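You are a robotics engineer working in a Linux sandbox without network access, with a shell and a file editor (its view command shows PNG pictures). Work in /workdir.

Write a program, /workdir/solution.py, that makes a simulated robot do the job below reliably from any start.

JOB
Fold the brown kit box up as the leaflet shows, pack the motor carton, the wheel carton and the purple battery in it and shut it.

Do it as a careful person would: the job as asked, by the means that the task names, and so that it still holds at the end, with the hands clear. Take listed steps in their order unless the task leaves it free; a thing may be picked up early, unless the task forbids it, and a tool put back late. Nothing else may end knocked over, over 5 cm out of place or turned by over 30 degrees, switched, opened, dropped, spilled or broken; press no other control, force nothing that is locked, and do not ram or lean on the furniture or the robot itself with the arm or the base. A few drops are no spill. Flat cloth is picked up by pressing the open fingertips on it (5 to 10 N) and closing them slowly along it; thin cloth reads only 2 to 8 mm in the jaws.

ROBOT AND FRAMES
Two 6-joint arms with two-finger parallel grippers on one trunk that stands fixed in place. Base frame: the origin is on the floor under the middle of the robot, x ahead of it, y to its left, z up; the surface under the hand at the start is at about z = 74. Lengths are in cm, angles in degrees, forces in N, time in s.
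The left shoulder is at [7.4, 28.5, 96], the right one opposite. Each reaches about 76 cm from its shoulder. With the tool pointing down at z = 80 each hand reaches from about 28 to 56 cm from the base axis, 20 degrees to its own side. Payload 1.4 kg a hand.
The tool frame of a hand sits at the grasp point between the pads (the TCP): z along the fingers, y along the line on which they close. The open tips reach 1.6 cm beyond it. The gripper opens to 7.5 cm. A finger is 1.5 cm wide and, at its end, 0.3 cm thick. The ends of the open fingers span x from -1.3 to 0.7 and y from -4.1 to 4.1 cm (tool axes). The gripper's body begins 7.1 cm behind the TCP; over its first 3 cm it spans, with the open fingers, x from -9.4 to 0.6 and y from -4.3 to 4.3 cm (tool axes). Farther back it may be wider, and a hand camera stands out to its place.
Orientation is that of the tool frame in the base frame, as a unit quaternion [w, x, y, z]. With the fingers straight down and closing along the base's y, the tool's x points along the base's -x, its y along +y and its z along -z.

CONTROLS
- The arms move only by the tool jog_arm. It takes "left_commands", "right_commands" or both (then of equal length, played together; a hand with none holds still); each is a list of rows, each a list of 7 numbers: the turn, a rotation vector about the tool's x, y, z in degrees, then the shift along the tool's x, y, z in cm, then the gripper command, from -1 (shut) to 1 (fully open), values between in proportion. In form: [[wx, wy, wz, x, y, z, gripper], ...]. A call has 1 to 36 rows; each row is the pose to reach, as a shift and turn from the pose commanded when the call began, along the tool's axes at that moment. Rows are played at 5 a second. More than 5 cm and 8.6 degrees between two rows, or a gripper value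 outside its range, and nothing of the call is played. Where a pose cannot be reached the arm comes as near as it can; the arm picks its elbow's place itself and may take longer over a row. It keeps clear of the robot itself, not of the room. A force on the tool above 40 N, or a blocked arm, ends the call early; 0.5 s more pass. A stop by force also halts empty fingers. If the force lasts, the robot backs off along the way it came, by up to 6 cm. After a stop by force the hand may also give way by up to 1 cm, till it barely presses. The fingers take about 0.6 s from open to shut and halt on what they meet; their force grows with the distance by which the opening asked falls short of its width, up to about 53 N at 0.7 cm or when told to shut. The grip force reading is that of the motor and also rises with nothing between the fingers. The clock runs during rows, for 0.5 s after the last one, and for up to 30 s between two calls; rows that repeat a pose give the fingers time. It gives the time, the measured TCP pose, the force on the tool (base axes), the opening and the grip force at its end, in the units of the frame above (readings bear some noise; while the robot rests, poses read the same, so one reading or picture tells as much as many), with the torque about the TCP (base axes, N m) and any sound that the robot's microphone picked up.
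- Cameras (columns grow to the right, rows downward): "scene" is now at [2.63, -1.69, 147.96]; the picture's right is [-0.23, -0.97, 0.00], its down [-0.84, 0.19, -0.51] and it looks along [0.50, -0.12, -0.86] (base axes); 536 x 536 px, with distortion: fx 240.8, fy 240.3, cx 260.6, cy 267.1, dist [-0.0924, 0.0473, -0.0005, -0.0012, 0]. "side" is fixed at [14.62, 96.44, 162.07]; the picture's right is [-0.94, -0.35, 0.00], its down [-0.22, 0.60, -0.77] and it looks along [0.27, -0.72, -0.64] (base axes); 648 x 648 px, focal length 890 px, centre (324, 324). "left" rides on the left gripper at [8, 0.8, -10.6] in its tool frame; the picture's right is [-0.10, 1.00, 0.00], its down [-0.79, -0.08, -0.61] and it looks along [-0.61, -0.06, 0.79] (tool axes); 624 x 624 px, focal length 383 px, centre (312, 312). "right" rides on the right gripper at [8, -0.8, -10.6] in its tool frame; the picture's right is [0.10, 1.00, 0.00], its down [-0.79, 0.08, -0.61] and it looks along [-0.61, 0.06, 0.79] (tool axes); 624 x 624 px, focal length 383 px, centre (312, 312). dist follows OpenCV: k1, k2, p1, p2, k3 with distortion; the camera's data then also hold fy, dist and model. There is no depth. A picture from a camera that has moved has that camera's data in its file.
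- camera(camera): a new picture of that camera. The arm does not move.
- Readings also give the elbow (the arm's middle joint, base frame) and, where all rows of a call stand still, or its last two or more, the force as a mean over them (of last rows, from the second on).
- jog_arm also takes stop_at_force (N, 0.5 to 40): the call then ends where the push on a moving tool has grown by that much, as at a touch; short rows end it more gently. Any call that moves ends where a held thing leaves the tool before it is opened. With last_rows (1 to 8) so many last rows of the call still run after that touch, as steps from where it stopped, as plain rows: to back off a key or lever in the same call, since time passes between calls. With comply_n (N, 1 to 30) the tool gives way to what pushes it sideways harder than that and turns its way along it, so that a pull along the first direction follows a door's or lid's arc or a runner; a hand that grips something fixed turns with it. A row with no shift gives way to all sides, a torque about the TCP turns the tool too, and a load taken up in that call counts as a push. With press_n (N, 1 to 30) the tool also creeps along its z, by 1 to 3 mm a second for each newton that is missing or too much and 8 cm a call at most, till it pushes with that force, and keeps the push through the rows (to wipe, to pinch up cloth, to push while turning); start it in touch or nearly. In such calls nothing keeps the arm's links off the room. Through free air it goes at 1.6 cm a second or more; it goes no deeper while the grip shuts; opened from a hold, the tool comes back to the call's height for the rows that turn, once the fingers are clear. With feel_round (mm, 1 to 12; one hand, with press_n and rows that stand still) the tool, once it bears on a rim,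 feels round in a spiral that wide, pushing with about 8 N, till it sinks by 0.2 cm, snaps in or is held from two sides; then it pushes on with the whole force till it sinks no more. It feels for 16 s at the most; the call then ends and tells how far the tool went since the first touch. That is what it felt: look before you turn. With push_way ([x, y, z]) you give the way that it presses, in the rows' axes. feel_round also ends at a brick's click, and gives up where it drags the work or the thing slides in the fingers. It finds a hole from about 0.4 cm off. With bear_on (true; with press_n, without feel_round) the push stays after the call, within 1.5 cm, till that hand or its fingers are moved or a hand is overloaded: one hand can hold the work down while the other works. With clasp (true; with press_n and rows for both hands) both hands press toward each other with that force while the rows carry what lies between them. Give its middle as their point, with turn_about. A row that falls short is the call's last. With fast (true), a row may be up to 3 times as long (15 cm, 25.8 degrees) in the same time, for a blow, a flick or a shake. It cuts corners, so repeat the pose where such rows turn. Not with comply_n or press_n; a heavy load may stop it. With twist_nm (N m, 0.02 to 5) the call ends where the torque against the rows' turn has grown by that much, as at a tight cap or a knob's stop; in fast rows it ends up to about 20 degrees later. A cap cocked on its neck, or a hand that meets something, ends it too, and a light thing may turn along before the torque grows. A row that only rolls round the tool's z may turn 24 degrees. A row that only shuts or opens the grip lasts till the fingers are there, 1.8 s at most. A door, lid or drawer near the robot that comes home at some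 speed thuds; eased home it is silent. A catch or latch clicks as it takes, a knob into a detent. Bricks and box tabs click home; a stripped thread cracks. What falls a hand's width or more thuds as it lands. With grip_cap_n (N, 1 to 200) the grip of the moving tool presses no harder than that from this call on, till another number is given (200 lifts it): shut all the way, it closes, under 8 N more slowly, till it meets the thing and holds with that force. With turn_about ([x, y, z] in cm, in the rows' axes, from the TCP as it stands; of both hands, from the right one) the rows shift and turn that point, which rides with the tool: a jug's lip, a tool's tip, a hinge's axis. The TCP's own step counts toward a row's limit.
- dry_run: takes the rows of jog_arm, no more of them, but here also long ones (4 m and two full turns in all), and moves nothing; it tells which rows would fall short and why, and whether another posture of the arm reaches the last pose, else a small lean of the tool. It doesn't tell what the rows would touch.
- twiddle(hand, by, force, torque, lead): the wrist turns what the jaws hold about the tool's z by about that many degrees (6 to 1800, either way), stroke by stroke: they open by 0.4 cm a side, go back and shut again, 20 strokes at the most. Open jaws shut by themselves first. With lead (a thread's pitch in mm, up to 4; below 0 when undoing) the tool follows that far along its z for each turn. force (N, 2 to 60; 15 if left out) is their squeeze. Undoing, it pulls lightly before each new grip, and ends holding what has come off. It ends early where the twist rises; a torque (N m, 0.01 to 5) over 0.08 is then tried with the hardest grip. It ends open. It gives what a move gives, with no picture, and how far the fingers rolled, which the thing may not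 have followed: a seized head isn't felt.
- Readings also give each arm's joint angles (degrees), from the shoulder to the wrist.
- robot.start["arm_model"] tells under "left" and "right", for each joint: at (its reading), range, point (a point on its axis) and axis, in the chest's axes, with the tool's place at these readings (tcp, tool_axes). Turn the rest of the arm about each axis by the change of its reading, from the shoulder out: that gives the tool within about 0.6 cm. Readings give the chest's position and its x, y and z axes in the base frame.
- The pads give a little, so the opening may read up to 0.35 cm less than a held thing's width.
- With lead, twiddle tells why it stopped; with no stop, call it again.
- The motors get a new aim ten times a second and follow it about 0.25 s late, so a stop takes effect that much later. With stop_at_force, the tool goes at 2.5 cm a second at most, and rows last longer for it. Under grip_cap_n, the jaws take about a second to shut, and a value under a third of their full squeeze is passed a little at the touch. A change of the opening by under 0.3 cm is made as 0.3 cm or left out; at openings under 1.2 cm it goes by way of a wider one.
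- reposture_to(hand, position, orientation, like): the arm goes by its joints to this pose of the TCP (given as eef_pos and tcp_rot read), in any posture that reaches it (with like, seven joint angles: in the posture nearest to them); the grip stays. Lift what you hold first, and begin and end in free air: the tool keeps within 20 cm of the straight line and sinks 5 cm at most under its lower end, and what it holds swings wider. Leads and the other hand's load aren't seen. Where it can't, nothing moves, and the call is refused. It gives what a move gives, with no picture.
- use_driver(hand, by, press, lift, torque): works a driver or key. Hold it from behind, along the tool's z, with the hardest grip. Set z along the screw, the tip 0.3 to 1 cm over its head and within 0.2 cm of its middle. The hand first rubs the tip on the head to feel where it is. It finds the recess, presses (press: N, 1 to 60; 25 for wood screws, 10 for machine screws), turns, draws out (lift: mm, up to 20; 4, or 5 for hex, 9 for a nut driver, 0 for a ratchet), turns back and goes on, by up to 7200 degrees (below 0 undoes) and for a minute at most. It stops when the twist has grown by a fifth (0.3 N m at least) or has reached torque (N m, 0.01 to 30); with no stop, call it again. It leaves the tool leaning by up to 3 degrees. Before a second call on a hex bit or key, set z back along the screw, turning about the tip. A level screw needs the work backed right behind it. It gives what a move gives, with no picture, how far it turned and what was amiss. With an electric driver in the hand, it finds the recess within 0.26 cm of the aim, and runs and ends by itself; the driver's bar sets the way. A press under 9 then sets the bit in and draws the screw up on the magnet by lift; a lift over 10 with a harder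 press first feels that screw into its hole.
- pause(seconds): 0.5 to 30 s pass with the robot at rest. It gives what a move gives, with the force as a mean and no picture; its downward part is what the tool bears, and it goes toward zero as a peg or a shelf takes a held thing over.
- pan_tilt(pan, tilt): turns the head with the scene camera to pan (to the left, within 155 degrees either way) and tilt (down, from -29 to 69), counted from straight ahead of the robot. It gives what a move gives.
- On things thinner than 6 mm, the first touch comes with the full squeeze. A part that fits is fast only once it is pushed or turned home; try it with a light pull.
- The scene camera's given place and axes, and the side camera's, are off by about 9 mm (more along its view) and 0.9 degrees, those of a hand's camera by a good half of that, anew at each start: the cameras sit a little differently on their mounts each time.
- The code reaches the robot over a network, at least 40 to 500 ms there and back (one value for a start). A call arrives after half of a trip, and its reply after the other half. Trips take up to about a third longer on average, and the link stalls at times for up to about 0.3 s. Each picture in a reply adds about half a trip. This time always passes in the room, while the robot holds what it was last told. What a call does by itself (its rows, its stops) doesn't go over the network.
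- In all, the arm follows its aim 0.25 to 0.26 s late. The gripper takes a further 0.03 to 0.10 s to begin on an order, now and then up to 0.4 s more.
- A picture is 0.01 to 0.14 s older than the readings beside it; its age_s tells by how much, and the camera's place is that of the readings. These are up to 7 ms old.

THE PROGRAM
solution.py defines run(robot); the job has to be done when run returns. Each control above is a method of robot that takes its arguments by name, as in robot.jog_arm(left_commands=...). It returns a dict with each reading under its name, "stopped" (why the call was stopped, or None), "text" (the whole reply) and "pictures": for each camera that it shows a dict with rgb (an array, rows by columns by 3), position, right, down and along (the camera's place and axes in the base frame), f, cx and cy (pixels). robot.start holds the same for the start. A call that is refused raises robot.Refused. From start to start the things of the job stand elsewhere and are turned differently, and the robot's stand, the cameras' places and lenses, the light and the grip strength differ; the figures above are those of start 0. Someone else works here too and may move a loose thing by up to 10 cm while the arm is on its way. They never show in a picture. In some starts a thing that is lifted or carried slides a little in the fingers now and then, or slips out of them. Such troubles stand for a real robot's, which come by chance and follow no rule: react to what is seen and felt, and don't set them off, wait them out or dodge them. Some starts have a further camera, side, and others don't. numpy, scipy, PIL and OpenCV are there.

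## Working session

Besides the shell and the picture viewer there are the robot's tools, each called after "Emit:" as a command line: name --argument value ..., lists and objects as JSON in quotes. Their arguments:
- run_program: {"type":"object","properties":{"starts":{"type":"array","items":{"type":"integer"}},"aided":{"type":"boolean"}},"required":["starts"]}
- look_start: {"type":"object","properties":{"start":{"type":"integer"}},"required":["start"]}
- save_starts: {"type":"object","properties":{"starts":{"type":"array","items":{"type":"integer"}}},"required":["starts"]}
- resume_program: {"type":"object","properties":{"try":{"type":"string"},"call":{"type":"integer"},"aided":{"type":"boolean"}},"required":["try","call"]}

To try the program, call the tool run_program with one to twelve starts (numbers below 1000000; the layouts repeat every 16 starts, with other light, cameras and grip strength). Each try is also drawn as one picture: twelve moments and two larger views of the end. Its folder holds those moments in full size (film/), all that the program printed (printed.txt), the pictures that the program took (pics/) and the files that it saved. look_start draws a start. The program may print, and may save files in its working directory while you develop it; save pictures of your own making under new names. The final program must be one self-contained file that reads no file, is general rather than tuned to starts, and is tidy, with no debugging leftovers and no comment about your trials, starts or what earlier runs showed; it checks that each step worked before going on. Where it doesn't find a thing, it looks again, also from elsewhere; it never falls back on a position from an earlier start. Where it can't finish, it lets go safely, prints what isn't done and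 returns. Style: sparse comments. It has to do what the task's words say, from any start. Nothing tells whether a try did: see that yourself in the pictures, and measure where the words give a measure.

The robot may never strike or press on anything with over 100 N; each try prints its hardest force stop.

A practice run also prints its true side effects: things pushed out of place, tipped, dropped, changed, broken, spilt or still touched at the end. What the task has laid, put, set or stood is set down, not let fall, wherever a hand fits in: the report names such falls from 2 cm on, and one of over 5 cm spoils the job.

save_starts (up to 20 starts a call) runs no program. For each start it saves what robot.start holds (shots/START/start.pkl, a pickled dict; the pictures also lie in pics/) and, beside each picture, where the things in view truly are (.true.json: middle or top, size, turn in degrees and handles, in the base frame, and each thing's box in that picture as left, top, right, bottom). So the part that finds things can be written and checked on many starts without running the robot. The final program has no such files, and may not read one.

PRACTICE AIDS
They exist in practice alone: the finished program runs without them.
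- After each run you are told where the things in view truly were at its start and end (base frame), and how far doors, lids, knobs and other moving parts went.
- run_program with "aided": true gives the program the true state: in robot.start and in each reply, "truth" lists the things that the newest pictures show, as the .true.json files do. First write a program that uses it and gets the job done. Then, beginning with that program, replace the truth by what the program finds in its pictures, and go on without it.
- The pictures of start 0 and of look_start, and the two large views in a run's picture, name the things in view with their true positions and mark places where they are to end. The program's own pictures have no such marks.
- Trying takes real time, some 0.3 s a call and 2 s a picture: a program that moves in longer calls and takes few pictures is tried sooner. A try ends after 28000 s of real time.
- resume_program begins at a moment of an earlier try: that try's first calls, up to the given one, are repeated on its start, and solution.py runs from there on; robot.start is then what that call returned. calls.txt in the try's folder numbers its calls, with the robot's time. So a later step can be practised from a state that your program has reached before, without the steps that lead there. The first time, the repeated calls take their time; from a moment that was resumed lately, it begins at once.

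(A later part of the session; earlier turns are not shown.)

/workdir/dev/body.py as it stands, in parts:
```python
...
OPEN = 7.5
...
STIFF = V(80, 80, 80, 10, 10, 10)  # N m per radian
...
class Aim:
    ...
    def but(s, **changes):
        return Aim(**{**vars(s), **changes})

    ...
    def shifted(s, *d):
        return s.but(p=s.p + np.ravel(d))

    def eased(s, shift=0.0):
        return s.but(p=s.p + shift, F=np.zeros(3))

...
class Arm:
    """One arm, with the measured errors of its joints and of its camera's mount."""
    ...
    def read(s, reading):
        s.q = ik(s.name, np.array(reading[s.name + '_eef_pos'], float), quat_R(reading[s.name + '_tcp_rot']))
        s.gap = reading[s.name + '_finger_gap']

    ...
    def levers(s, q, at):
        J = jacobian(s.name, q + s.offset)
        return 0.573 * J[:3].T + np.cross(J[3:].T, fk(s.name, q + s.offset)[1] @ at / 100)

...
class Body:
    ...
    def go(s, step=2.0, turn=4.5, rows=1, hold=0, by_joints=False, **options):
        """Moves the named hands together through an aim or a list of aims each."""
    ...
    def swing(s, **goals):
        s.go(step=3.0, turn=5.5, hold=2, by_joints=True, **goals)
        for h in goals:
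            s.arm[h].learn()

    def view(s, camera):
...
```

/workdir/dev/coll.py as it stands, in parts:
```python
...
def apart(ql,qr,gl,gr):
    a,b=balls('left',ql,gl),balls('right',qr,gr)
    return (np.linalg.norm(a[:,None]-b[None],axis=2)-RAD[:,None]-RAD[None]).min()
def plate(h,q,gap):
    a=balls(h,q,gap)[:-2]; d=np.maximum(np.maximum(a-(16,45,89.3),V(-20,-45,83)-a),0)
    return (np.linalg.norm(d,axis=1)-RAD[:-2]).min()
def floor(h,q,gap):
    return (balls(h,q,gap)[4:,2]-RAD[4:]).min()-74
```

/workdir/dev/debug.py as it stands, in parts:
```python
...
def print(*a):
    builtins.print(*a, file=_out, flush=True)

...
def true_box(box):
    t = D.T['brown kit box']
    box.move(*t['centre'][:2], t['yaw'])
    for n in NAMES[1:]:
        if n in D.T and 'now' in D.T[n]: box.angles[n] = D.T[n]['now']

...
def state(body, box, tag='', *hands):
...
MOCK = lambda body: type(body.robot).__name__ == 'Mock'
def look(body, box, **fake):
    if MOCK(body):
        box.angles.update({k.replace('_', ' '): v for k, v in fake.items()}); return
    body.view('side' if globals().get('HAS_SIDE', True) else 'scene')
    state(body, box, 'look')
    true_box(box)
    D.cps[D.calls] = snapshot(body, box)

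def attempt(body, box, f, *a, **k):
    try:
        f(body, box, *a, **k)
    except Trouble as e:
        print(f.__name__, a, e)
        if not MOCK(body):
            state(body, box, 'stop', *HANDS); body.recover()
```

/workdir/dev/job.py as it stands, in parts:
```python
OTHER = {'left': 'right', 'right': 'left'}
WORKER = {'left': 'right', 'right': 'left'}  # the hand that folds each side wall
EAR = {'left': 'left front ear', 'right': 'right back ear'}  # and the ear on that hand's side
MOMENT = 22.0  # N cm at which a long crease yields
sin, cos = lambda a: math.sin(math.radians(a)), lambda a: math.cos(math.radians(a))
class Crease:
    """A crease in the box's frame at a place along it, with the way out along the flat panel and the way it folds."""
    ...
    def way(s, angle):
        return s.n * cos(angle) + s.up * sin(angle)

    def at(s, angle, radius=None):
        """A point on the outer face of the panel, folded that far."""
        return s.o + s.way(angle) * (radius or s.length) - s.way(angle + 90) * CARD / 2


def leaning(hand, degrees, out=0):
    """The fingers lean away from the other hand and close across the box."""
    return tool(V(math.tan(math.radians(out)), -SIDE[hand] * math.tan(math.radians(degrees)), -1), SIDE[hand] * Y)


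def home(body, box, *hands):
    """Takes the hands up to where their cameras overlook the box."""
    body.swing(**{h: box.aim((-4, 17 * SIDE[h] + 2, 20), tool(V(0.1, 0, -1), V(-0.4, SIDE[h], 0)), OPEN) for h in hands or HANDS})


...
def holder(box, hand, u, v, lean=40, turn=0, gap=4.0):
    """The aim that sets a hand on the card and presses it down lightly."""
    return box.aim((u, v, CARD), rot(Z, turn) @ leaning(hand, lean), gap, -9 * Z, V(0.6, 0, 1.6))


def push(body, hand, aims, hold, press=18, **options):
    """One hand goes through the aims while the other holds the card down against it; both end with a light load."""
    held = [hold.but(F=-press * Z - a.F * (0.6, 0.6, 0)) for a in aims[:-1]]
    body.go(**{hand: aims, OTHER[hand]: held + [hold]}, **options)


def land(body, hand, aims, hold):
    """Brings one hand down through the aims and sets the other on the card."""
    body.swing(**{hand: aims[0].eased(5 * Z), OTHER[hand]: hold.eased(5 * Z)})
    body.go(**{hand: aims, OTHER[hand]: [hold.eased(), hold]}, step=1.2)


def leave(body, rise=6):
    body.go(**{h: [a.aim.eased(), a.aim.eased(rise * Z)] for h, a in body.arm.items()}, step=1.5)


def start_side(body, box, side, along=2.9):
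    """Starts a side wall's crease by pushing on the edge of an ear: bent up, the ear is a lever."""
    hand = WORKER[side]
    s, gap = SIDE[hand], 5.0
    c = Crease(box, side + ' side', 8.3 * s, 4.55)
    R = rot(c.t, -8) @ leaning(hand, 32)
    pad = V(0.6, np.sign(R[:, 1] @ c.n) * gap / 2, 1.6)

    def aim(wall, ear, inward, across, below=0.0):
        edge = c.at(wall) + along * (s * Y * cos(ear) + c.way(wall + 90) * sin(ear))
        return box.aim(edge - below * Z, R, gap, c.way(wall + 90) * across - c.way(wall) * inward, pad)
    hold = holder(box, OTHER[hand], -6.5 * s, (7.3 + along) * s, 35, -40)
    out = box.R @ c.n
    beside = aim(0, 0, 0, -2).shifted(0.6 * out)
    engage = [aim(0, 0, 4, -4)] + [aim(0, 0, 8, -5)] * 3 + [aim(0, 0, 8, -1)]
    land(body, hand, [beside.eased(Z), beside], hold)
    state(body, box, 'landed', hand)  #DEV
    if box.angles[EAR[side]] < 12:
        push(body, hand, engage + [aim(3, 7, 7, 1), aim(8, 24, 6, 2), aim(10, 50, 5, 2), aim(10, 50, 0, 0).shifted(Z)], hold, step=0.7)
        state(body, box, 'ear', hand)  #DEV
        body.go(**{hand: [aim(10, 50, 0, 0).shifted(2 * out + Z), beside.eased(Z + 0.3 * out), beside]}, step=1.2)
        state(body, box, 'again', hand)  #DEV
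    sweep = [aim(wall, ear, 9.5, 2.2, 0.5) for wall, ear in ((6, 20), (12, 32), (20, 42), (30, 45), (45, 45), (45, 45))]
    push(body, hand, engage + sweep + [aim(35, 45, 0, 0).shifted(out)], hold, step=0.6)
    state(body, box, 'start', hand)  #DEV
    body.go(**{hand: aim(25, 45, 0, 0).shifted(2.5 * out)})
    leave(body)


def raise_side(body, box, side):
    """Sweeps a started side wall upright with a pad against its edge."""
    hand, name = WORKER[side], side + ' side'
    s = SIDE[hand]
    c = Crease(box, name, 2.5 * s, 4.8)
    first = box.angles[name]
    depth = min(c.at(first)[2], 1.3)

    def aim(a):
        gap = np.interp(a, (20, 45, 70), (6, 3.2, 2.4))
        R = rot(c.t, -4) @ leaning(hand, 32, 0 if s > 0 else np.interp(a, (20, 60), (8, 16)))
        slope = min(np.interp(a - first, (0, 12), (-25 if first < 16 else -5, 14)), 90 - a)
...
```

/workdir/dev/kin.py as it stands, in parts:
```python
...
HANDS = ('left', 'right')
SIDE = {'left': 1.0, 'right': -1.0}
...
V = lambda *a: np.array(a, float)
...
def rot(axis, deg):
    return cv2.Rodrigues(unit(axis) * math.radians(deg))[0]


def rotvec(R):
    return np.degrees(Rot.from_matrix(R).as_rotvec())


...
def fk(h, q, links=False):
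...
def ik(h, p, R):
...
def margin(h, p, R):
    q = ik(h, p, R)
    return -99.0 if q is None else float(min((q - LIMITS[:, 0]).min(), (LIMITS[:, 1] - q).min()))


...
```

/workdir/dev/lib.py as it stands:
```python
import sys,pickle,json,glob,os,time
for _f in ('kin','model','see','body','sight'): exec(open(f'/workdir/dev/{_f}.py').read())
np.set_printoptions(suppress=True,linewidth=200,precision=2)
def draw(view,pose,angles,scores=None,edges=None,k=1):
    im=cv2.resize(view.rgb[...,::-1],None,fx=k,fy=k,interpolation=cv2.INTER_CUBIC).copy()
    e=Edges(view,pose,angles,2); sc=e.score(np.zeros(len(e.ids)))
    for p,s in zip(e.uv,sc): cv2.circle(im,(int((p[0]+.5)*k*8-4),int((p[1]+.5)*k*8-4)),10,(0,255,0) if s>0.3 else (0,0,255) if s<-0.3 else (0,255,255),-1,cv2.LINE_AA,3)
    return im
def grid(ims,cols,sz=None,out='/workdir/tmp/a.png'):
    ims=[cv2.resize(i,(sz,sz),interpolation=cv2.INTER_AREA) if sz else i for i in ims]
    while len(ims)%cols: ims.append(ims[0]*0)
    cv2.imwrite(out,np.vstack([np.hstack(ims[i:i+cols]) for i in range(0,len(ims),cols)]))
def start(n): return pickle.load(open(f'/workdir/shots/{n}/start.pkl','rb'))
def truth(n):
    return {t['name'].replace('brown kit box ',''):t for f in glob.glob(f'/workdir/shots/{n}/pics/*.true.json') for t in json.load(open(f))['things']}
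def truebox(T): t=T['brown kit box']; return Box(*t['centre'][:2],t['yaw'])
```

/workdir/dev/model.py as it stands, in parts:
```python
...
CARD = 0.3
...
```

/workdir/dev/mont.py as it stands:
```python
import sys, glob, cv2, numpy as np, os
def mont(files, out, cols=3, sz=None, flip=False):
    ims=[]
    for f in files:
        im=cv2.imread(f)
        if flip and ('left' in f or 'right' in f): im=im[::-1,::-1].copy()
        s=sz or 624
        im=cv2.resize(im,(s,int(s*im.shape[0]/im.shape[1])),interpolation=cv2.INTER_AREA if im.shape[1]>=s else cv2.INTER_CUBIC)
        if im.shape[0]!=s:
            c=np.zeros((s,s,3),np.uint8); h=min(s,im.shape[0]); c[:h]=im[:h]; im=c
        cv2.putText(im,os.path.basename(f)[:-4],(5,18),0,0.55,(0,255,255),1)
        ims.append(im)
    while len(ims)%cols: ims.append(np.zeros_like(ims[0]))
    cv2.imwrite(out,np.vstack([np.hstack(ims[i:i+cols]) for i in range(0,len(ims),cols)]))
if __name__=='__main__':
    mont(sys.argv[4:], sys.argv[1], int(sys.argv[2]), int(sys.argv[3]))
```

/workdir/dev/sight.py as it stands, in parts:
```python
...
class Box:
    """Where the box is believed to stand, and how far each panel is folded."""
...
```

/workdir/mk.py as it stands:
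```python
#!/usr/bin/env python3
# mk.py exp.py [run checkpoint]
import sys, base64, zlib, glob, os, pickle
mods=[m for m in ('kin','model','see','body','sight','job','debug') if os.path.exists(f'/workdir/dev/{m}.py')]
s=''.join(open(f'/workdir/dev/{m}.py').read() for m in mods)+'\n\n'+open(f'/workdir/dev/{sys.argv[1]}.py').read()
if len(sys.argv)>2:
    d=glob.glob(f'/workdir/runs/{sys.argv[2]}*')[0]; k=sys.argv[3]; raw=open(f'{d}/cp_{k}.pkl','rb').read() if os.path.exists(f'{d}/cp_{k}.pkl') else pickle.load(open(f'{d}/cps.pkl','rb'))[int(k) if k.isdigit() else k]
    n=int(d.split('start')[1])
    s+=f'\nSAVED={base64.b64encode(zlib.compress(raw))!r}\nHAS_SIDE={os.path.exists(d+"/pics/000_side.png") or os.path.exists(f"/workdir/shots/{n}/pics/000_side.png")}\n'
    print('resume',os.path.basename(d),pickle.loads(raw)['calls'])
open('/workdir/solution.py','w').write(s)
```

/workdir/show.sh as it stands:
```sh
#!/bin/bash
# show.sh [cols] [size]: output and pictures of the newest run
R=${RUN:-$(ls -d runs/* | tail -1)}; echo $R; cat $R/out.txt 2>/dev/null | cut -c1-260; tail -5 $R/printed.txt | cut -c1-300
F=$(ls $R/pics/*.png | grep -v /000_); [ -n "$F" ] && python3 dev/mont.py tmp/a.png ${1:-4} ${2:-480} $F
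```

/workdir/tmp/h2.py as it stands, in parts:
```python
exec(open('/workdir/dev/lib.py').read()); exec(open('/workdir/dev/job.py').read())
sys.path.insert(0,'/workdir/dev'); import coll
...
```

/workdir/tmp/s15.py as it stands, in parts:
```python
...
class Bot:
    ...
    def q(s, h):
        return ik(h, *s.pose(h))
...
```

View /workdir/start0/pics/000_side.png

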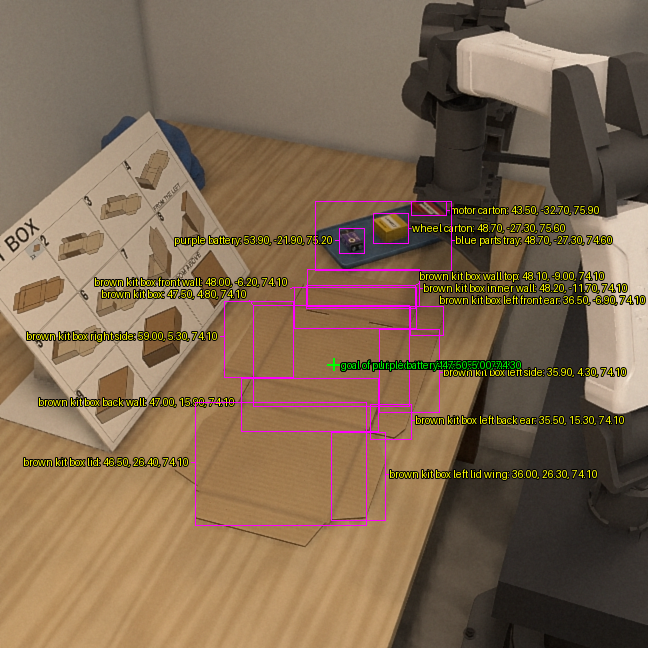

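```bash
cd /workdir && cat runs/069_start11/out.txt | cut -c1-250; tail -12 runs/069_start11/printed.txt | cut -c1-400; ls runs/069_start11 runs/069_start11/pics; cat dev/coll.py
```

```text
[36 107s] landed: box 0.0 0.0 0.2 y0 t0 |  | r -14.9,-11.6,0.1 e -0.6,-0.4,0.1 F 1,-0,0 g 5.0/0
[37 112s] ear: box 0.0 0.1 0.2 y0 t0 | LFE 12 LS 1 | r -13.2,-10.3,4.0 e 0.1,-0.1,0.1 F 0,0,0 g 5.0/0
[38 114s] again: box 0.0 0.1 0.2 y0 t0 | LFE 5 LS 1 | r -15.1,-11.5,0.1 e -0.8,-0.3,0.1 F 1,-0,-1 g 5.0/1
[39 120s] start: box 0.0 0.1 0.2 y0 t0 | LFE 18 LS 6 | r -13.0,-10.7,4.0 e -0.2,-0.3,-0.4 F 0,-0,2 g 5.0/0
[42 123s] look: box 0.0 0.1 0.2 y0 t0 | LFE 18 LS 6
[44 128s] landed: box 0.0 0.0 0.1 y0 t0 | LS 6 LFE 18 | l 14.1,11.7,-0.2 e -0.2,0.5,-0.2 F -0,-1,-3 g 5.0/0
[45 133s] ear: box 0.0 0.0 0.1 y0 t0 | RBE 15 LS 6 LFE 18 | l 12.6,10.7,3.6 e -0.7,0.5,-0.4 F 0,-1,0 g 5.0/0
[46 135s] again: box 0.0 0.0 0.1 y0 t0 | RBE 15 LS 6 LFE 18 | l 13.8,11.4,-0.2 e -0.5,0.2,-0.2 F 1,-0,-2 g 5.0/0
[47 141s] start: box 0.0 0.0 0.1 y0 t0 | RBE 36 LS 6 RS 19 LFE 18 | l 12.2,10.3,4.3 e -0.5,-0.1,0.0 F 1,1,3 g 5.0/0
[50 144s] look: box 0.0 0.0 0.1 y-1 t0 | RBE 36 LS 6 RS 19 LFE 18
[53 155s] sweep: box 0.0 0.1 0.1 y1 t0 | RS 71 LS 6 RBE 36 LFE 18 | l 10.6,2.4,3.8 e 0.9,-0.1,0.2 F -1,1,2 g 2.4/0
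[56 159s] look: box -0.3 0.1 0.2 y0 t0 | RS 46 LS 6 RBE 36 LFE 18
[59 170s] sweep: box 0.5 -0.2 0.1 y2 t0 | LS 24 RS 45 LFE 18 RBE 36 | r -13.0,-3.6,1.6 e -3.3,-1.1,-2.1 F 4,-0,2 g 2.5/2
[62 173s] look: box 0.6 -0.2 0.1 y2 t0 | RS 45 LS 11 RBE 36 LFE 18
[66 184s] pinched: box 0.0 0.0 0.1 y0 t0 | LFE 18 LS 11 RS 45 | r -9.8,-8.4,1.6 e -0.6,-0.5,-0.8 F 0,-1,2 g 0.0/38
[67 191s] over: box 0.3 0.4 0.2 y0 t0 | LFE 14 LS 11 RS 45 | r -7.3,-8.5,0.2 e 0.1,-0.6,-1.4 F 1,0,-3 g 0.0/38
[69 196s] look: box 0.0 0.1 0.1 y0 t0 | LFE 14 LS 10 RS 45
[73 206s] pinched: box -1.2 -0.0 0.1 y0 t0 | RBE 36 RS 67 LFE 14 | l 9.3,7.9,3.1 e 0.2,0.0,0.6 F 0,-1,-6 g 0.8/7
[74 213s] over: box 0.3 -0.1 0.6 y-1 t3 | RBE 34 RS 110 BW -12 LID 10 RFE -1 LS 10 FW 2 WT 1 LFE 14 | l 8.5,7.6,4.3 e 1.2,-0.3,2.8 F 5,-2,-13 g 1.2/53
[76 219s] look: box 1.1 -0.6 0.2 y1 t0 | RBE 13 RS 68 RFE -1 LFE 14 WT 1
runs/069_start11:
calls.txt
cps.pkl
film
film.png
log.pkl
out.txt
pics
printed.txt
solution.py

runs/069_start11/pics:
050_side.json
050_side.png
061_side.json
061_side.png
071_side.json
071_side.png
079_side.json
079_side.png
086_side.json
086_side.png
095_side.json
095_side.png
104_side.json
104_side.png
106_left.json
106_left.png
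107_right.json
107_right.png
import numpy as np
from kin import *
_S=[('t',(0,0,0.5),1.0,1),('t',(-1.5,0,-3),1.8,1),('t',(-6,0,-6),2,1),('t',(-1,0,-6),2,1),('t',(-4.4,0,-9),4.5,0),('t',(-4.4,0,-13),3.5,0),('t',(8,0,-11),3,0),('t',(3,0,-11),2,0),('t',(7,0,-14),2,0),
   ('4',(7.4,0,0),3.7,0),('4',(7.4,0,5.5),4.0,0),('4',(0,2,0),4.1,0),('4',(0,-2,0),4.1,0),('4',(3.5,0,4),3.7,0),('f',(-6,0,0),3,0),('f',(-12,0,0),3,0),('f',(-18,0,0),3,0),('f',(-24.5,0,-6),4.5,0)]
_S=[(k,c,r,sg*f) for k,c,r,f in _S for sg in ((1,-1) if f else (1,))]
RAD=np.array([s[2] for s in _S])
def balls(h,q,gap):
    p,R,(sh,el,j4,w,R4)=fk(h,q,True); R3=R4@rot(Y,-q[3])
    return np.array([p+R@(V(*c)+Y*f*gap/2) if k=='t' else j4+R4@V(*c) if k=='4' else j4+R3@V(*c) for k,c,_,f in _S])
def apart(ql,qr,gl,gr):
    a,b=balls('left',ql,gl),balls('right',qr,gr)
    return (np.linalg.norm(a[:,None]-b[None],axis=2)-RAD[:,None]-RAD[None]).min()
def plate(h,q,gap):
    a=balls(h,q,gap)[:-2]; d=np.maximum(np.maximum(a-(16,45,89.3),V(-20,-45,83)-a),0)
    return (np.linalg.norm(d,axis=1)-RAD[:-2]).min()
def floor(h,q,gap):
    return (balls(h,q,gap)[4:,2]-RAD[4:]).min()-74
```

```bash
cd /workdir && python3 - <<'E'
s=open('dev/job.py').read()
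a=s.index('def start_side')
s=s[:a]+'''def start_side(body, box, side, along=2.9):
    """Starts a side wall's crease by pushing on the edge of its back ear: bent up, the ear is a lever."""
    hand, gap = WORKER[side], 5.0
    c = Crease(box, side + ' side', 8.33, 4.55)
    R = rot(c.t, -8) @ leaning(hand, 32)
    pad = V(0.6, np.sign(R[:, 1] @ c.n) * gap / 2, 1.6)

    def aim(wall, ear, inward, across, below=0.0):
        edge = c.at(wall) + along * (Y * cos(ear) + c.way(wall + 90) * sin(ear))
        return box.aim(edge - below * Z, R, gap, c.way(wall + 90) * across - c.way(wall) * inward, pad)
    hold = holder(box, OTHER[hand], -6.5 * c.n[0], 7.3 + along, 35, P.get('turn', -40) if hand == 'right' else -40)
    out = box.R @ c.n
    beside = aim(0, 0, 0, -2).shifted(0.6 * out)
    engage = [aim(0, 0, 4, -4)] + [aim(0, 0, 8, -5)] * 3 + [aim(0, 0, 8, -1)]
    land(body, hand, [beside.eased(Z), beside], hold)
    state(body, box, 'landed', hand)  #DEV
    if box.angles[side + ' back ear'] < 12:
        push(body, hand, engage + [aim(3, 7, 7, 1), aim(8, 24, 6, 2), aim(10, 50, 5, 2), aim(10, 50, 0, 0).shifted(Z)], hold, step=0.7)
        state(body, box, 'ear', hand)  #DEV
        body.go(**{hand: [aim(10, 50, 0, 0).shifted(2 * out + Z), beside.eased(Z + 0.3 * out), beside]}, step=1.2)
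        state(body, box, 'again', hand)  #DEV
    sweep = [aim(wall, ear, 9.5, 2.2, 0.5) for wall, ear in ((6, 20), (12, 32), (20, 42), (30, 45), (45, 45), (45, 45))]
    push(body, hand, engage + sweep + [aim(35, 45, 0, 0).shifted(out)], hold, step=0.6)
    state(body, box, 'start', hand)  #DEV
    body.go(**{hand: aim(25, 45, 0, 0).shifted(2.5 * out)})
    leave(body)


def raise_side(body, box, side):
    """Sweeps a started side wall upright with a pad against its edge."""
    hand, name = WORKER[side], side + ' side'
    s = SIDE[hand]
    c = Crease(box, name, 2.5 if s > 0 else 5, 4.8)
    first = box.angles[name]
    depth = min(c.at(first)[2], 1.3)

    def aim(a):
        gap = np.interp(a, (20, 45, 70), (6, 3.2, 2.4))
        R = rot(c.t, -4) @ leaning(hand, 32, 0 if s < 0 else np.interp(a, (20, 60), (0, 0)))
        slope = min(np.interp(a - first, (0, 12), (-25 if first < 16 else -5, 14)), 90 - a)
        force = c.way(180 - slope) * min(MOMENT / 4.8 / sin(min(a + 10, 90)), 8)
        return box.aim(c.at(a) - Z * np.interp(a, (40, 90), (depth, 1.3)), R, gap, force, V(0.6, np.sign(R[:, 1] @ c.n) * gap / 2, 1.6))
    hold = holder(box, OTHER[hand], -5 * s, -1.5 if s > 0 else 6, 38, -25 if s > 0 else P.get('turn2', -5))
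    beside = aim(first).eased(0.7 * box.R @ c.n)
    land(body, hand, [beside.shifted(Z), beside], hold)
    push(body, hand, [aim(a) for a in np.r_[first, first, np.arange(first, 45, 4), 50:101:10, 100, 100]] + [aim(85).eased()], hold, step=0.7)
    state(body, box, 'sweep', hand)  #DEV
    body.go(**{hand: aim(55).eased()})
    leave(body)


def overfold_side(body, box, side, top=142):
    """Takes the wall across the crease of its bent ear, which keeps the ear flat, and folds it well past upright."""
    hand, name = WORKER[side], side + ' side'
    c = Crease(box, name, 7.9 if hand == 'left' else 8.6, 4.8)
    R = leaning(hand, 22 if hand == 'left' else P.get('olean', 38))

    def aim(a, gap=0.0, press=0, aside=0.0):
        return box.aim(c.o + c.way(a) * 2.3 + c.n * aside, rot(c.t, a - 90) @ R, gap, -press * Z, V(0.6, 0, 1.6))
    out = 4.8 * cos(box.angles[name])
    around = aim(90, min(abs(out) + 3, OPEN), aside=out / 2 - 0.2)
    body.swing(**{hand: around.shifted(6 * Z)})
    body.go(**{hand: around}, step=1)
    body.go(**{hand: aim(90, 1.6, press=2)}, rows=6)
    body.go(**{hand: aim(90, press=2)}, hold=4)
    state(body, box, 'pinched', hand)  #DEV
    body.go(**{hand: [aim(a, press=6) for a in np.linspace(95, top, 6)]}, hold=15)
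    state(body, box, 'over', hand)  #DEV
    body.go(**{hand: [aim(a, press=3) for a in (120, 100, 80)] + [aim(80), aim(80, 3.0), aim(80, 3.0).shifted(box.R @ c.way(80) * 6)]}, rows=2)
'''
s=s.replace("EAR = {'left': 'left front ear', 'right': 'right back ear'}  # and the ear on that hand's side\n","P = {}  #DEV\n")
open('dev/job.py','w').write(s)
E
cat > tmp/h3.py <<'E'
exec(open('/workdir/dev/lib.py').read()); exec(open('/workdir/dev/job.py').read())
sys.path.insert(0,'/workdir/dev'); import coll
box=Box(38.5,12,0)
# right hand at near back ear, left holder options
for lean in (32,40):
  R=rot(Y,-8)@leaning('right',lean); 
  for hu,hv in ((6.5,10.2),(3,10.2),(6.5,12),(0,12),(6,16)):
    out=[]
    for turn in (-60,-40,-20,0,20):
        h=holder(box,'left',hu,hv,35,turn); ql=ik('left',h.tcp,h.R)
        d=[]
        for u,z in ((-13.7,0),(-11,4),(-7,4)):
            a=box.aim((u,11,z),R,5,at=V(.6,np.sign(R[:,1]@-X)*2.5,1.6)); qr=ik('right',a.tcp,a.R)
            d.append(coll.apart(ql,qr,4,5))
        out.append('%d: %.1f/%.1f m%.0f'%(turn,d[0],d[2],margin('left',h.tcp,h.R)))
    print(lean,hu,hv,out, 'plate %.1f'%coll.plate('right',ik('right',box.aim((-14.3,11,0),R,5,at=V(.6,np.sign(R[:,1]@-X)*2.5,1.6)).tcp,R),5))
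E
python3 tmp/h3.py
```

```text
32 6.5 10.2 ['-60: 6.6/2.7 m-31', '-40: 8.7/3.3 m-14', '-20: 10.3/3.3 m7', '0: 10.2/3.4 m31', '20: 7.4/0.4 m55'] plate 4.6
32 3 10.2 ['-60: 7.3/0.2 m-31', '-40: 7.1/-0.2 m-13', '-20: 6.9/-0.2 m7', '0: 6.7/0.1 m31', '20: 4.2/-2.3 m51'] plate 4.6
32 6.5 12 ['-60: 7.1/3.3 m-33', '-40: 9.1/3.6 m-16', '-20: 10.4/3.4 m4', '0: 10.2/3.5 m27', '20: 8.3/1.6 m52'] plate 4.6
32 0 12 ['-60: 4.3/-0.8 m-33', '-40: 3.9/-1.5 m-16', '-20: 3.9/-2.2 m4', '0: 3.8/-2.6 m27', '20: 2.8/-2.4 m44'] plate 4.6
32 6 16 ['-60: 8.4/5.0 m-38', '-40: 10.2/5.2 m-22', '-20: 10.2/4.7 m-2', '0: 10.3/4.4 m20', '20: 9.9/4.1 m45'] plate 4.6
40 6.5 10.2 ['-60: 8.2/3.8 m-31', '-40: 10.3/3.3 m-14', '-20: 10.5/3.2 m7', '0: 10.2/3.5 m31', '20: 8.5/2.2 m55'] plate 4.6
40 3 10.2 ['-60: 7.3/0.5 m-31', '-40: 7.0/-0.0 m-13', '-20: 7.0/-0.2 m7', '0: 6.7/0.0 m31', '20: 5.6/-0.2 m51'] plate 4.6
40 6.5 12 ['-60: 8.8/4.4 m-33', '-40: 10.5/3.8 m-16', '-20: 10.4/3.5 m4', '0: 10.4/3.6 m27', '20: 9.6/3.5 m52'] plate 4.6
40 0 12 ['-60: 4.5/-0.9 m-33', '-40: 4.1/-0.8 m-16', '-20: 3.9/-1.6 m4', '0: 4.1/-2.1 m27', '20: 3.4/-2.2 m44'] plate 4.6
40 6 16 ['-60: 10.3/6.0 m-38', '-40: 10.9/5.7 m-22', '-20: 10.6/5.1 m-2', '0: 10.7/4.8 m20', '20: 10.4/4.8 m45'] plate 4.6
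```

```bash
cd /workdir && cat > tmp/h3.py <<'E'
exec(open('/workdir/dev/lib.py').read()); exec(open('/workdir/dev/job.py').read())
sys.path.insert(0,'/workdir/dev'); import coll
box=Box(38.5,12,0)
A={h:Arm(h,start(11)) for h in HANDS}
R=rot(Y,-8)@leaning('right',32)
for hl in (0,15,25,35):
  for hu,hv in ((6.5,10.2),(4,10.2)):
    out=[]
    for turn in (-20,0,20,40):
        h=holder(box,'left',hu,hv,hl,turn); ql=ik('left',h.tcp,h.R)
        push=np.degrees(A['left'].levers(ql,h.at)@V(-5,0,-18)/STIFF)
        d=[]
        for u,z in ((-13.7,0),(-11,4),(-7,4)):
            a=box.aim((u,11,z),R,5,at=V(.6,np.sign(R[:,1]@-X)*2.5,1.6)); qr=ik('right',a.tcp,a.R)
            pr=np.degrees(A['right'].levers(qr,a.at)@V(8,0,0)/STIFF)
            d.append((coll.apart(ql,qr,4,5),coll.apart(ql+push,qr+pr,4,5)))
        out.append('%d: %.1f/%.1f/%.1f s%.1f m%.0f lag%.0f'%(turn,d[0][0],d[1][0],d[2][0],d[1][1],margin('left',h.tcp,h.R),np.linalg.norm(rotvec(fk('left',ql)[1].T@fk('left',ql+push)[1]))))
    print(hl,hu,hv,out)
E
python3 tmp/h3.py
```

```text
0 6.5 10.2 ['-20: 8.6/4.7/1.6 s-1.4 m27 lag18', '0: 9.5/5.5/2.6 s-0.2 m46 lag16', '20: 8.7/4.9/3.1 s0.2 m45 lag14', '40: 7.5/4.3/1.4 s-0.3 m43 lag13']
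0 4 10.2 ['-20: 6.2/3.3/-0.4 s-3.6 m28 lag18', '0: 7.8/4.4/1.0 s-1.7 m47 lag16', '20: 7.7/5.1/1.9 s-0.6 m49 lag14', '40: 5.2/2.6/-0.4 s-0.5 m47 lag12']
15 6.5 10.2 ['-20: 9.1/6.4/2.4 s-3.8 m19 lag17', '0: 10.2/6.1/2.5 s-3.4 m40 lag18', '20: 9.9/5.7/2.1 s-3.0 m58 lag19', '40: 6.4/5.0/1.6 s-2.7 m63 lag19']
15 4 10.2 ['-20: 6.6/3.9/-0.1 s-4.2 m20 lag17', '0: 7.8/4.3/0.2 s-4.0 m41 lag18', '20: 7.5/3.8/-0.4 s-4.1 m61 lag18', '40: 4.3/3.3/-0.9 s-4.3 m64 lag18']
25 6.5 10.2 ['-20: 9.6/6.8/3.0 s-3.2 m14 lag16', '0: 10.4/6.6/2.8 s-3.8 m35 lag19', '20: 8.4/4.8/0.6 s-4.0 m58 lag21', '40: 6.4/2.9/-1.3 s-3.7 m61 lag23']
25 4 10.2 ['-20: 7.1/4.4/0.6 s-4.7 m14 lag16', '0: 7.9/4.5/0.3 s-4.1 m36 lag18', '20: 6.0/2.3/-1.8 s-3.3 m58 lag21', '40: 4.2/0.4/-3.8 s-3.2 m54 lag22']
35 6.5 10.2 ['-20: 10.3/7.2/3.3 s-1.1 m7 lag15', '0: 10.2/7.3/3.4 s-2.2 m31 lag19', '20: 7.4/4.2/0.4 s-2.4 m55 lag23', '40: 4.0/0.8/-2.8 s-2.3 m52 lag26']
35 4 10.2 ['-20: 7.9/4.7/0.8 s-2.7 m7 lag15', '0: 7.7/4.8/1.0 s-2.5 m31 lag19', '20: 5.1/1.9/-1.6 s-2.7 m54 lag23', '40: 1.7/-1.5/-4.2 s-3.6 m45 lag25']
```

```bash
cd /workdir && cat > dev/e38.py <<'E'
def exp(body, box):
    true_box(box); P.update(turn=-15, turn2=-10, olean=30)
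    side='left'
    attempt(body, box, start_side, side); look(body, box, **{side + '_side': 13})
    attempt(body, box, raise_side, side); look(body, box, **{side + '_side': 55})
    home(body, box, 'left')
    attempt(body, box, overfold_side, side); look(body, box, **{side + '_side': 75})
E
./mk.py e38 049 34 && python3 dev/mock.py 11; grep -v '^\[' tmp/out.txt | head
```

```text
resume 049_start11 34
mock ok 48
  near start_side:778:left arms/sent/plate/table/joint/endlag [ 9.5 -0.8  4.2  3.4 18.9 -4.7]
  near start_side:783:left arms/sent/plate/table/joint/endlag [ 7.3 -1.2  4.3  3.4 18.9 -4.7]
  near raise_side:806:left arms/sent/plate/table/joint/endlag [ 5.7 -1.7  5.7  2.7 31.2 -6.6]
  near overfold_side:822:left arms/sent/plate/table/joint/endlag [-1.3 -1.3  6.6 12.7 24.5 -1.5]
  near overfold_side:823:left arms/sent/plate/table/joint/endlag [-1.6 -1.5  6.1  6.7 24.5 -1.6]
  near overfold_side:824:left arms/sent/plate/table/joint/endlag [-0.1 -0.1  6.9  6.7 24.5 -3.1]
  near overfold_side:825:left arms/sent/plate/table/joint/endlag [-0.1  0.4  8.1  6.7 24.5 -3.1]
overfold_side ('left',) the right hand cannot reach [30.5 18.4 76.2]
```

```bash
cd /workdir && cat > tmp/h3.py <<'E'
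exec(open('/workdir/dev/lib.py').read()); exec(open('/workdir/dev/job.py').read())
sys.path.insert(0,'/workdir/dev'); import coll
for bx,by in ((38.5,12),(38.5,16),(41,12)):
  box=Box(bx,by,0); print(bx,by)
  for hand,v in (('right',8.6),('right',-8.6),('left',8.6),('left',-8.6)):
    c=Crease(box,'left side',v,4.8)
    for lean in (-15,0,15,30,45):
      for flip in (0,180):
        R=leaning(hand,lean)@rot(Z,flip); out=[];ms=[]
        for a in (90,120,142):
            A=box.aim(c.o+c.way(a)*2.3,rot(c.t,a-90)@R,0,at=V(.6,0,1.6)); q=ik(hand,A.tcp,A.R)
            ms.append(margin(hand,A.tcp,A.R))
        if min(ms)>3: print('  ',hand,v,lean,flip,np.round(ms),q.round(0),'floor %.1f'%coll.floor(hand,q,0))
E
python3 tmp/h3.py
```

```text
38.5 12
   right -8.6 45 0 [45. 37. 24.] [ 32.  65.  74.  54.  26. -42.] floor 0.8
   left 8.6 15 180 [28. 28.  4.] [-0. 64. 84. 84. 75. 90.] floor 2.6
   left 8.6 30 180 [33. 33.  8.] [-6. 64. 90. 80. 65. 86.] floor 1.2
   left 8.6 45 0 [28. 28.  3.] [  0.  64.  84.  85.  45. -90.] floor 0.8
   left 8.6 45 180 [38. 34. 12.] [-12.  66.  95.  76.  55.  81.] floor -1.3
   left -8.6 30 0 [46. 42.  6.] [ 29.  71.  60.  82.  40. -62.] floor 3.0
   left -8.6 45 0 [35. 36. 24.] [ 24.  63.  80.  64.  29. -59.] floor 0.8
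38.5 16
   right -8.6 45 0 [53. 38. 24.] [ 36.  67.  68.  49.  26. -33.] floor 0.8
   left 8.6 30 180 [37. 29.  5.] [-13.  66.  87.  83.  70.  82.] floor 1.2
   left 8.6 45 180 [44. 28.  7.] [-19.  68.  91.  81.  61.  77.] floor -1.4
   left -8.6 30 0 [41. 40.  5.] [ 24.  68.  67.  83.  43. -68.] floor 3.0
   left -8.6 30 180 [ 4. 10. 16.] [ 14.  63.  90.  72.  49. 102.] floor 1.2
   left -8.6 45 0 [31. 36. 18.] [ 19.  62.  82.  70.  32. -67.] floor 0.8
   left -8.6 45 180 [ 7. 12. 17.] [ 11.  62. 101.  61.  37. 101.] floor -0.5
41 12
   right -8.6 45 0 [50. 36. 25.] [ 31.  71.  61.  63.  27. -46.] floor 0.8
   left 8.6 45 180 [44. 30.  7.] [-11.  69.  87.  81.  54.  81.] floor -1.3
   left -8.6 45 0 [41. 36. 16.] [ 23.  68.  69.  72.  30. -61.] floor 0.8
```

```bash
cd /workdir && python3 - <<'E'
s=open('dev/job.py').read()
a=s.index('def start_side')
s=s[:a]+'''def start_far_side(body, box, along=2.9):
    """Starts the far wall's crease by pushing on the edge of its back ear: bent up, the ear is a lever."""
    c, gap = Crease(box, 'right side', 8.33, 4.55), 5.0
    R = rot(c.t, -8) @ leaning('left', 32)
    pad = V(0.6, np.sign(R[:, 1] @ c.n) * gap / 2, 1.6)

    def aim(wall, ear, inward, across, below=0.0):
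        edge = c.at(wall) + along * (Y * cos(ear) + c.way(wall + 90) * sin(ear))
        return box.aim(edge - below * Z, R, gap, c.way(wall + 90) * across - c.way(wall) * inward, pad)
    hold = holder(box, 'right', -6.5, 7.3 + along, 35, -40)
    out = box.R @ c.n
    beside = aim(0, 0, 0, -2).shifted(0.6 * out)
    engage = [aim(0, 0, 4, -4)] + [aim(0, 0, 8, -5)] * 3 + [aim(0, 0, 8, -1)]
    land(body, 'left', [beside.eased(Z), beside], hold)
    state(body, box, 'landed', 'left')  #DEV
    if box.angles['right back ear'] < 12:
        push(body, 'left', engage + [aim(3, 7, 7, 1), aim(8, 24, 6, 2), aim(10, 50, 5, 2), aim(10, 50, 0, 0).shifted(Z)], hold, step=0.7)
        state(body, box, 'ear', 'left')  #DEV
        body.go(left=[aim(10, 50, 0, 0).shifted(2 * out + Z), beside.eased(Z + 0.3 * out), beside], step=1.2)
        state(body, box, 'again', 'left')  #DEV
    sweep = [aim(wall, ear, 9.5, 2.2, 0.5) for wall, ear in ((6, 20), (12, 32), (20, 42), (30, 45), (45, 45), (45, 45))]
    push(body, 'left', engage + sweep + [aim(35, 45, 0, 0).shifted(out)], hold, step=0.6)
    state(body, box, 'start', 'left')  #DEV
    body.go(left=aim(25, 45, 0, 0).shifted(2.5 * out))
    leave(body)


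def raise_side(body, box, side, top=100):
    """Sweeps a started side wall up with a pad against its edge, and on with the fingertip on its face."""
    hand, name = WORKER[side], side + ' side'
    s = SIDE[hand]
    c = Crease(box, name, 2.5 * s, 4.8)
    first = box.angles[name]
    depth = min(c.at(first)[2], 1.3)

    def aim(a):
        gap = np.interp(a, (20, 45, 70), (6, 3.2, 2.4))
        R = rot(c.t, -4 if s > 0 else -12) @ leaning(hand, 32, np.interp(a, (20, 60), (8, 16)) if s > 0 else 0)
        slope = min(np.interp(a - first, (0, 12), (-25 if first < 16 else -5, 14)), 90 - a)
        force = c.way(180 - slope) * min(MOMENT / (4.8 * sin(min(a + 10, 90)) if a < 95 else 3.5), 8)
        tip = c.at(a) - Z * np.interp(a, (40, 90), (depth, 1.3)) if a < 90 else c.at(a, 3.5)
        return box.aim(tip, R, gap, force, V(0.6, np.sign(R[:, 1] @ c.n) * gap / 2, 1.6))
    hold = holder(box, OTHER[hand], -5 * s, -1.5 * s, 38, -25 if s > 0 else -5)
    beside = aim(first).eased(0.7 * box.R @ c.n)
    land(body, hand, [beside.shifted(Z), beside], hold)
    angles = np.r_[first, first, np.arange(first, 45, 4), np.arange(max(first + 5, 50), top, 10), top, top, top]
    push(body, hand, [aim(a) for a in angles] + [aim(top - 15).eased()], hold, step=0.9)
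    state(body, box, 'sweep', hand)  #DEV
    body.go(**{hand: [aim(a).eased() for a in np.linspace(top - 15, 0.55 * top - 8, 4)]})
    leave(body)


def far_grip(box, angle, tilt=0.0, gap=0.0, press=0.0, aside=0.0):
    """The left hand on the far wall, across the crease of its back ear, with the floor tilted up about the near crease."""
    far, near = Crease(box, 'right side', 7.9, 4.8), Crease(box, 'left side', 7.9, 4.8)
    foot = near.o + rot(far.t, tilt) @ (far.o - near.o)
    return box.aim(foot + far.way(angle) * 2.3 + far.n * aside, rot(far.t, angle - 90) @ leaning('left', 22), gap, -press * Z, V(0.6, 0, 1.6))


def take_far_side(body, box):
    out = 4.8 * cos(box.angles['right side'])
    around = far_grip(box, 90, gap=min(abs(out) + 3, OPEN), aside=out / 2 - 0.2)
    body.swing(left=around.shifted(6 * Z))
    body.go(left=around, step=1)
    body.go(left=far_grip(box, 90, gap=1.6, press=2), rows=6)
    body.go(left=far_grip(box, 90, press=2), hold=4)
    state(body, box, 'pinched', 'left')  #DEV


def release_far_side(body, box, angle):
    a = far_grip(box, angle, gap=3.0)
    body.go(left=[far_grip(box, angle), a, a.shifted(-6 * a.R[:, 2])], rows=2)


def start_near_side(body, box, tilt=70):
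    """Holds the near wall on the table and swings the rest of the blank up about its crease."""
    hold = box.aim((-10.9, -3, CARD), leaning('right', 20, 12), 0, -15 * Z, V(0.6, 0, 1.6))
    take_far_side(body, box)
    body.swing(right=hold.eased(5 * Z))
    body.go(right=[hold.eased(), hold.but(F=-9 * Z)], step=1.2)
    state(body, box, 'held', *HANDS)  #DEV
    tilts = np.linspace(0, tilt, 8)
    body.go(left=[far_grip(box, 90 + t / 3, t) for t in tilts], right=hold, hold=4)
    state(body, box, 'tilted', *HANDS)  #DEV
    if P.get('pics'): look(body, Box(0, 0, 0))  #DEV
    body.go(left=[far_grip(box, 90 + t / 3, t) for t in tilts[:2:-1]], right=hold)
    body.go(right=[hold.eased(), hold.eased(V(-2, -3, 5))], step=1.2)
    body.go(left=[far_grip(box, 90 + t / 3, t) for t in tilts[2::-1]])
    state(body, box, 'down', *HANDS)  #DEV


def overfold_far_side(body, box, top=145):
    """Folds the far wall well past upright; the grip across the ear's crease keeps the ear flat."""
    body.go(left=[far_grip(box, a, press=6) for a in np.linspace(95, top, 6)], hold=10)
    state(body, box, 'over', 'left')  #DEV
    body.go(left=[far_grip(box, a, press=3) for a in (120, 100, 80)], rows=2)
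    release_far_side(body, box, 80)
'''
open('dev/job.py','w').write(s)
E
cat > dev/e38.py <<'E'
def exp(body, box):
    true_box(box); P.update(pics=1)
    for k in range(3):
        if box.angles['right side'] > 12: break
        attempt(body, box, start_far_side); look(body, box, right_side=13)
    attempt(body, box, raise_side, 'right'); look(body, box, right_side=50)
    home(body, box, 'right')
    start_near_side(body, box); home(body, box, 'right')
    overfold_far_side(body, box); look(body, box, left_side=35, right_side=80)
    attempt(body, box, raise_side, 'left', 150); look(body, box, left_side=80)
E
./mk.py e38 049 34 && python3 dev/mock.py 11; grep -v '^\[' tmp/out.txt | head
```

```text
resume 049_start11 34
mock ok 95
```

```bash
cd /workdir && cat >> dev/debug.py <<'E'

def peek(body, box, tag='peek'):
    if not MOCK(body): body.view('side' if globals().get('HAS_SIDE', True) else 'scene'); state(body, box, tag)
E
sed -i "s/look(body, Box(0, 0, 0))/peek(body, box)/" dev/job.py && ./mk.py e38 049 34 && python3 dev/mock.py 11
```

```text
resume 049_start11 34
mock ok 95
```

Emit:
resume_program --try "049_start11" --call 34 --aided true

```text
start 11: the program ran to its end; ended at 198 s after 37 calls; force stops 0; side effects: none; picture: runs/070_start11/film.png
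truly, at the start (base frame, cm): brown kit box middle [38.7, 5.2, 74.1], turned 9.0 degrees; motor carton middle [48.6, -21.8, 75.9], turned -85.0 degrees; brown kit box inside top [38.7, 5.4, 74.3], turned 9.0 degrees; wheel carton middle [41.2, -22.2, 75.6], turned -85.0 degrees; purple battery middle [33.7, -22.6, 75.2], turned -90.0 degrees; blue parts tray middle [41.2, -22.2, 74.6], turned -87.0 degrees; brown kit box inner wall middle [41.3, -11.1, 74.1], turned to 0.0 degrees (shut 90.0, open 0.0); brown kit box left side middle [27.3, 3.4, 74.1], turned to 0.0 degrees (shut 90.0, open 0.0); brown kit box left front ear middle [29.0, -7.7, 74.1], turned to -0.0 degrees (shut 90.0, open 0.0); brown kit box wall top middle [40.9, -8.4, 74.1], turned to -0.0 degrees (shut 90.0, open 0.0); brown kit box front wall middle [40.4, -5.7, 74.1], turned to -0.0 degrees (shut 90.0, open 0.0); brown kit box left back ear middle [25.6, 14.3, 74.1], turned to 0.0 degrees (shut 90.0, open 0.0); brown kit box back wall middle [37.0, 16.2, 74.1], turned to -0.0 degrees (shut 90.0, open 0.0); brown kit box right front ear middle [51.9, -4.1, 74.1], turned to -0.0 degrees (shut 90.0, open 0.0); brown kit box left lid wing middle [24.9, 25.3, 74.1], turned to 0.0 degrees (shut 90.0, open 0.0); brown kit box right side middle [50.1, 7.0, 74.1], turned to 0.0 degrees (shut 90.0, open 0.0)
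truly, at the end (base frame, cm): brown kit box middle [40.9, 9.8, 74.1], turned 4.0 degrees; brown kit box inside top [40.9, 10.0, 74.3], turned 4.0 degrees; purple battery middle [33.7, -22.6, 75.2], turned -90.0 degrees; brown kit box right side middle [50.5, 10.4, 76.5], turned to 79.1 degrees (shut 90.0, open 0.0); brown kit box left side middle [31.0, 9.2, 76.4], turned to 70.6 degrees (shut 90.0, open 0.0); brown kit box right back ear middle [49.9, 21.4, 76.5], turned to -1.8 degrees (shut 90.0, open 0.0); brown kit box left front ear middle [31.7, -2.1, 76.4], turned to -1.2 degrees (shut 90.0, open 0.0); brown kit box back wall middle [40.2, 20.8, 74.1], turned to 0.0 degrees (shut 90.0, open 0.0); brown kit box right front ear middle [51.5, -0.8, 76.5], turned to -4.2 degrees (shut 90.0, open 0.0); brown kit box front wall middle [41.7, -1.3, 74.1], turned to -0.0 degrees (shut 90.0, open 0.0); brown kit box left back ear middle [30.3, 20.1, 76.4], turned to -1.2 degrees (shut 90.0, open 0.0); brown kit box wall top middle [41.8, -4.0, 74.1], turned to 0.0 degrees (shut 90.0, open 0.0); brown kit box inner wall middle [42.0, -6.7, 74.2], turned to 0.0 degrees (shut 90.0, open 0.0); brown kit box lid middle [39.6, 31.4, 74.1], turned to -0.0 degrees (shut 90.0, open 0.0); brown kit box right lid wing middle [50.1, 32.4, 74.2], turned to 0.4 degrees (shut 90.0, open 0.0); box leaflet middle [69.7, 18.1, 87.3], turned -85.0 degrees
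truly, parts that move: brown kit box inner wall turns from 90 (shut) to 0 (open) degrees: 0 at the start, 0 to 0 on the way, 0 at the end; brown kit box left side turns from 90 (shut) to 0 (open) degrees: 0 at the start, 0 to 125.1 on the way, 70.6 at the end; brown kit box left front ear turns from 90 (shut) to 0 (open) degrees: -0 at the start, -1.2 to 3 on the way, -1.2 at the end; brown kit box wall top turns from 90 (shut) to 0 (open) degrees: -0 at the start, -0 to -0 on the way, 0 at the end; brown kit box front wall turns from 90 (shut) to 0 (open) degrees: -0 at the start, -0.2 to 2.4 on the way, -0 at the end; brown kit box left back ear turns from 90 (shut) to 0 (open) degrees: 0 at the start, -1.2 to 0.1 on the way, -1.2 at the end; brown kit box back wall turns from 90 (shut) to 0 (open) degrees: -0 at the start, -0 to 6.1 on the way, 0 at the end; brown kit box right front ear turns from 90 (shut) to 0 (open) degrees: -0 at the start, -17.4 to 0.4 on the way, -4.2 at the end
```

```bash
cd /workdir && ./show.sh 3 500
```

```text
runs/070_start11
[36 107s] landed: box 0.0 0.0 0.1 y0 t0 |  | l 14.0,11.4,-0.2 e -0.3,0.2,-0.2 F -0,-1,-3 g 5.0/0
[37 112s] ear: box 0.0 0.0 0.1 y0 t0 | RBE 17 | l 12.6,10.4,3.3 e -0.7,0.2,-0.7 F 1,-1,-1 g 5.0/0
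[38 113s] again: box 0.0 0.0 0.1 y0 t0 | RBE 17 | l 13.7,11.2,-0.2 e -0.6,-0.0,-0.2 F 0,-0,-3 g 5.0/0
[39 120s] start: box 0.0 0.0 0.1 y0 t0 | RBE 37 RS 19 | l 12.5,10.2,4.6 e -0.3,-0.2,0.3 F 1,-0,-2 g 5.0/0
[42 123s] look: box 0.0 0.1 0.1 y0 t0 | RBE 37 RS 19
[45 133s] sweep: box 0.0 0.0 0.1 y0 t0 | RS 77 RBE 37 | l 10.4,2.6,3.9 e 0.7,0.1,0.3 F 0,-1,-2 g 2.4/0
[48 136s] look: box -0.2 0.0 0.2 y0 t0 | RS 46 RBE 37
[53 150s] pinched: box -1.3 0.1 0.1 y0 t0 | RBE 37 RS 73 | l 8.8,8.1,3.1 e -0.3,0.2,0.6 F 1,-1,-5 g 0.6/13
[55 155s] held: box -1.3 0.1 0.1 y0 t0 | RBE 37 RS 73 | l 8.8,8.1,3.1 e -0.4,0.2,0.6 F 1,-0,-4 g 0.6/12 | r -11.2,-3.1,0.5 e -0.3,-0.1,0.2 F 0,0,-9 g 0.0/41
[56 160s] tilted: box -5.9 -0.3 8.7 y-6 t61 | RBE 9 LS 58 LFE 3 RS 55 FW 2 BW 6 LID 9 | l -2.8,7.1,20.2 e 1.0,-0.8,0.8 F -0,1,-1 g 0.2/53 | r -11.2,-2.8,0.9 e -0.3,0.2,0.6 F 1,0,-19 g 0.0/41
[57 160s] peek: box -5.9 -0.3 8.7 y-6 t61 | RBE 9 LS 58 LFE 3 RS 55 FW 2 BW 6 LID 9
[60 167s] down: box -0.4 -0.5 0.1 y-1 t0 | RBE 6 LFE 1 LS 25 RS 88 FW 1 | l 8.7,7.7,3.2 e -0.5,-0.2,0.7 F 1,0,-2 g 0.2/53 | r -12.9,-6.0,5.1 e 0.1,-0.1,-0.2 F -1,0,2 g 0.0/41
[62 176s] over: box 1.0 -0.5 0.3 y-1 t1 | RBE -18 BW 1 RS 144 LS 25 RFE -17 LLW 1 LFE 1 | l 7.5,7.4,2.2 e 0.2,-0.5,0.8 F 1,0,-8 g 0.2/53
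[65 182s] look: box 1.5 -0.7 0.1 y0 t0 | RBE -2 RS 79 LFE 1 RFE -4
[68 194s] sweep: box 0.0 0.0 0.1 y0 t0 | LS 125 RS 79 LFE -1 RBE -2 RFE -4 LBE -1 | r -7.6,-2.6,2.7 e -0.9,-0.1,-0.0 F 2,1,-2 g 2.4/1
[71 198s] look: box 0.5 0.1 0.1 y1 t0 | RS 79 LS 71 RBE -2 LFE -1 RFE -4 LBE -1
```

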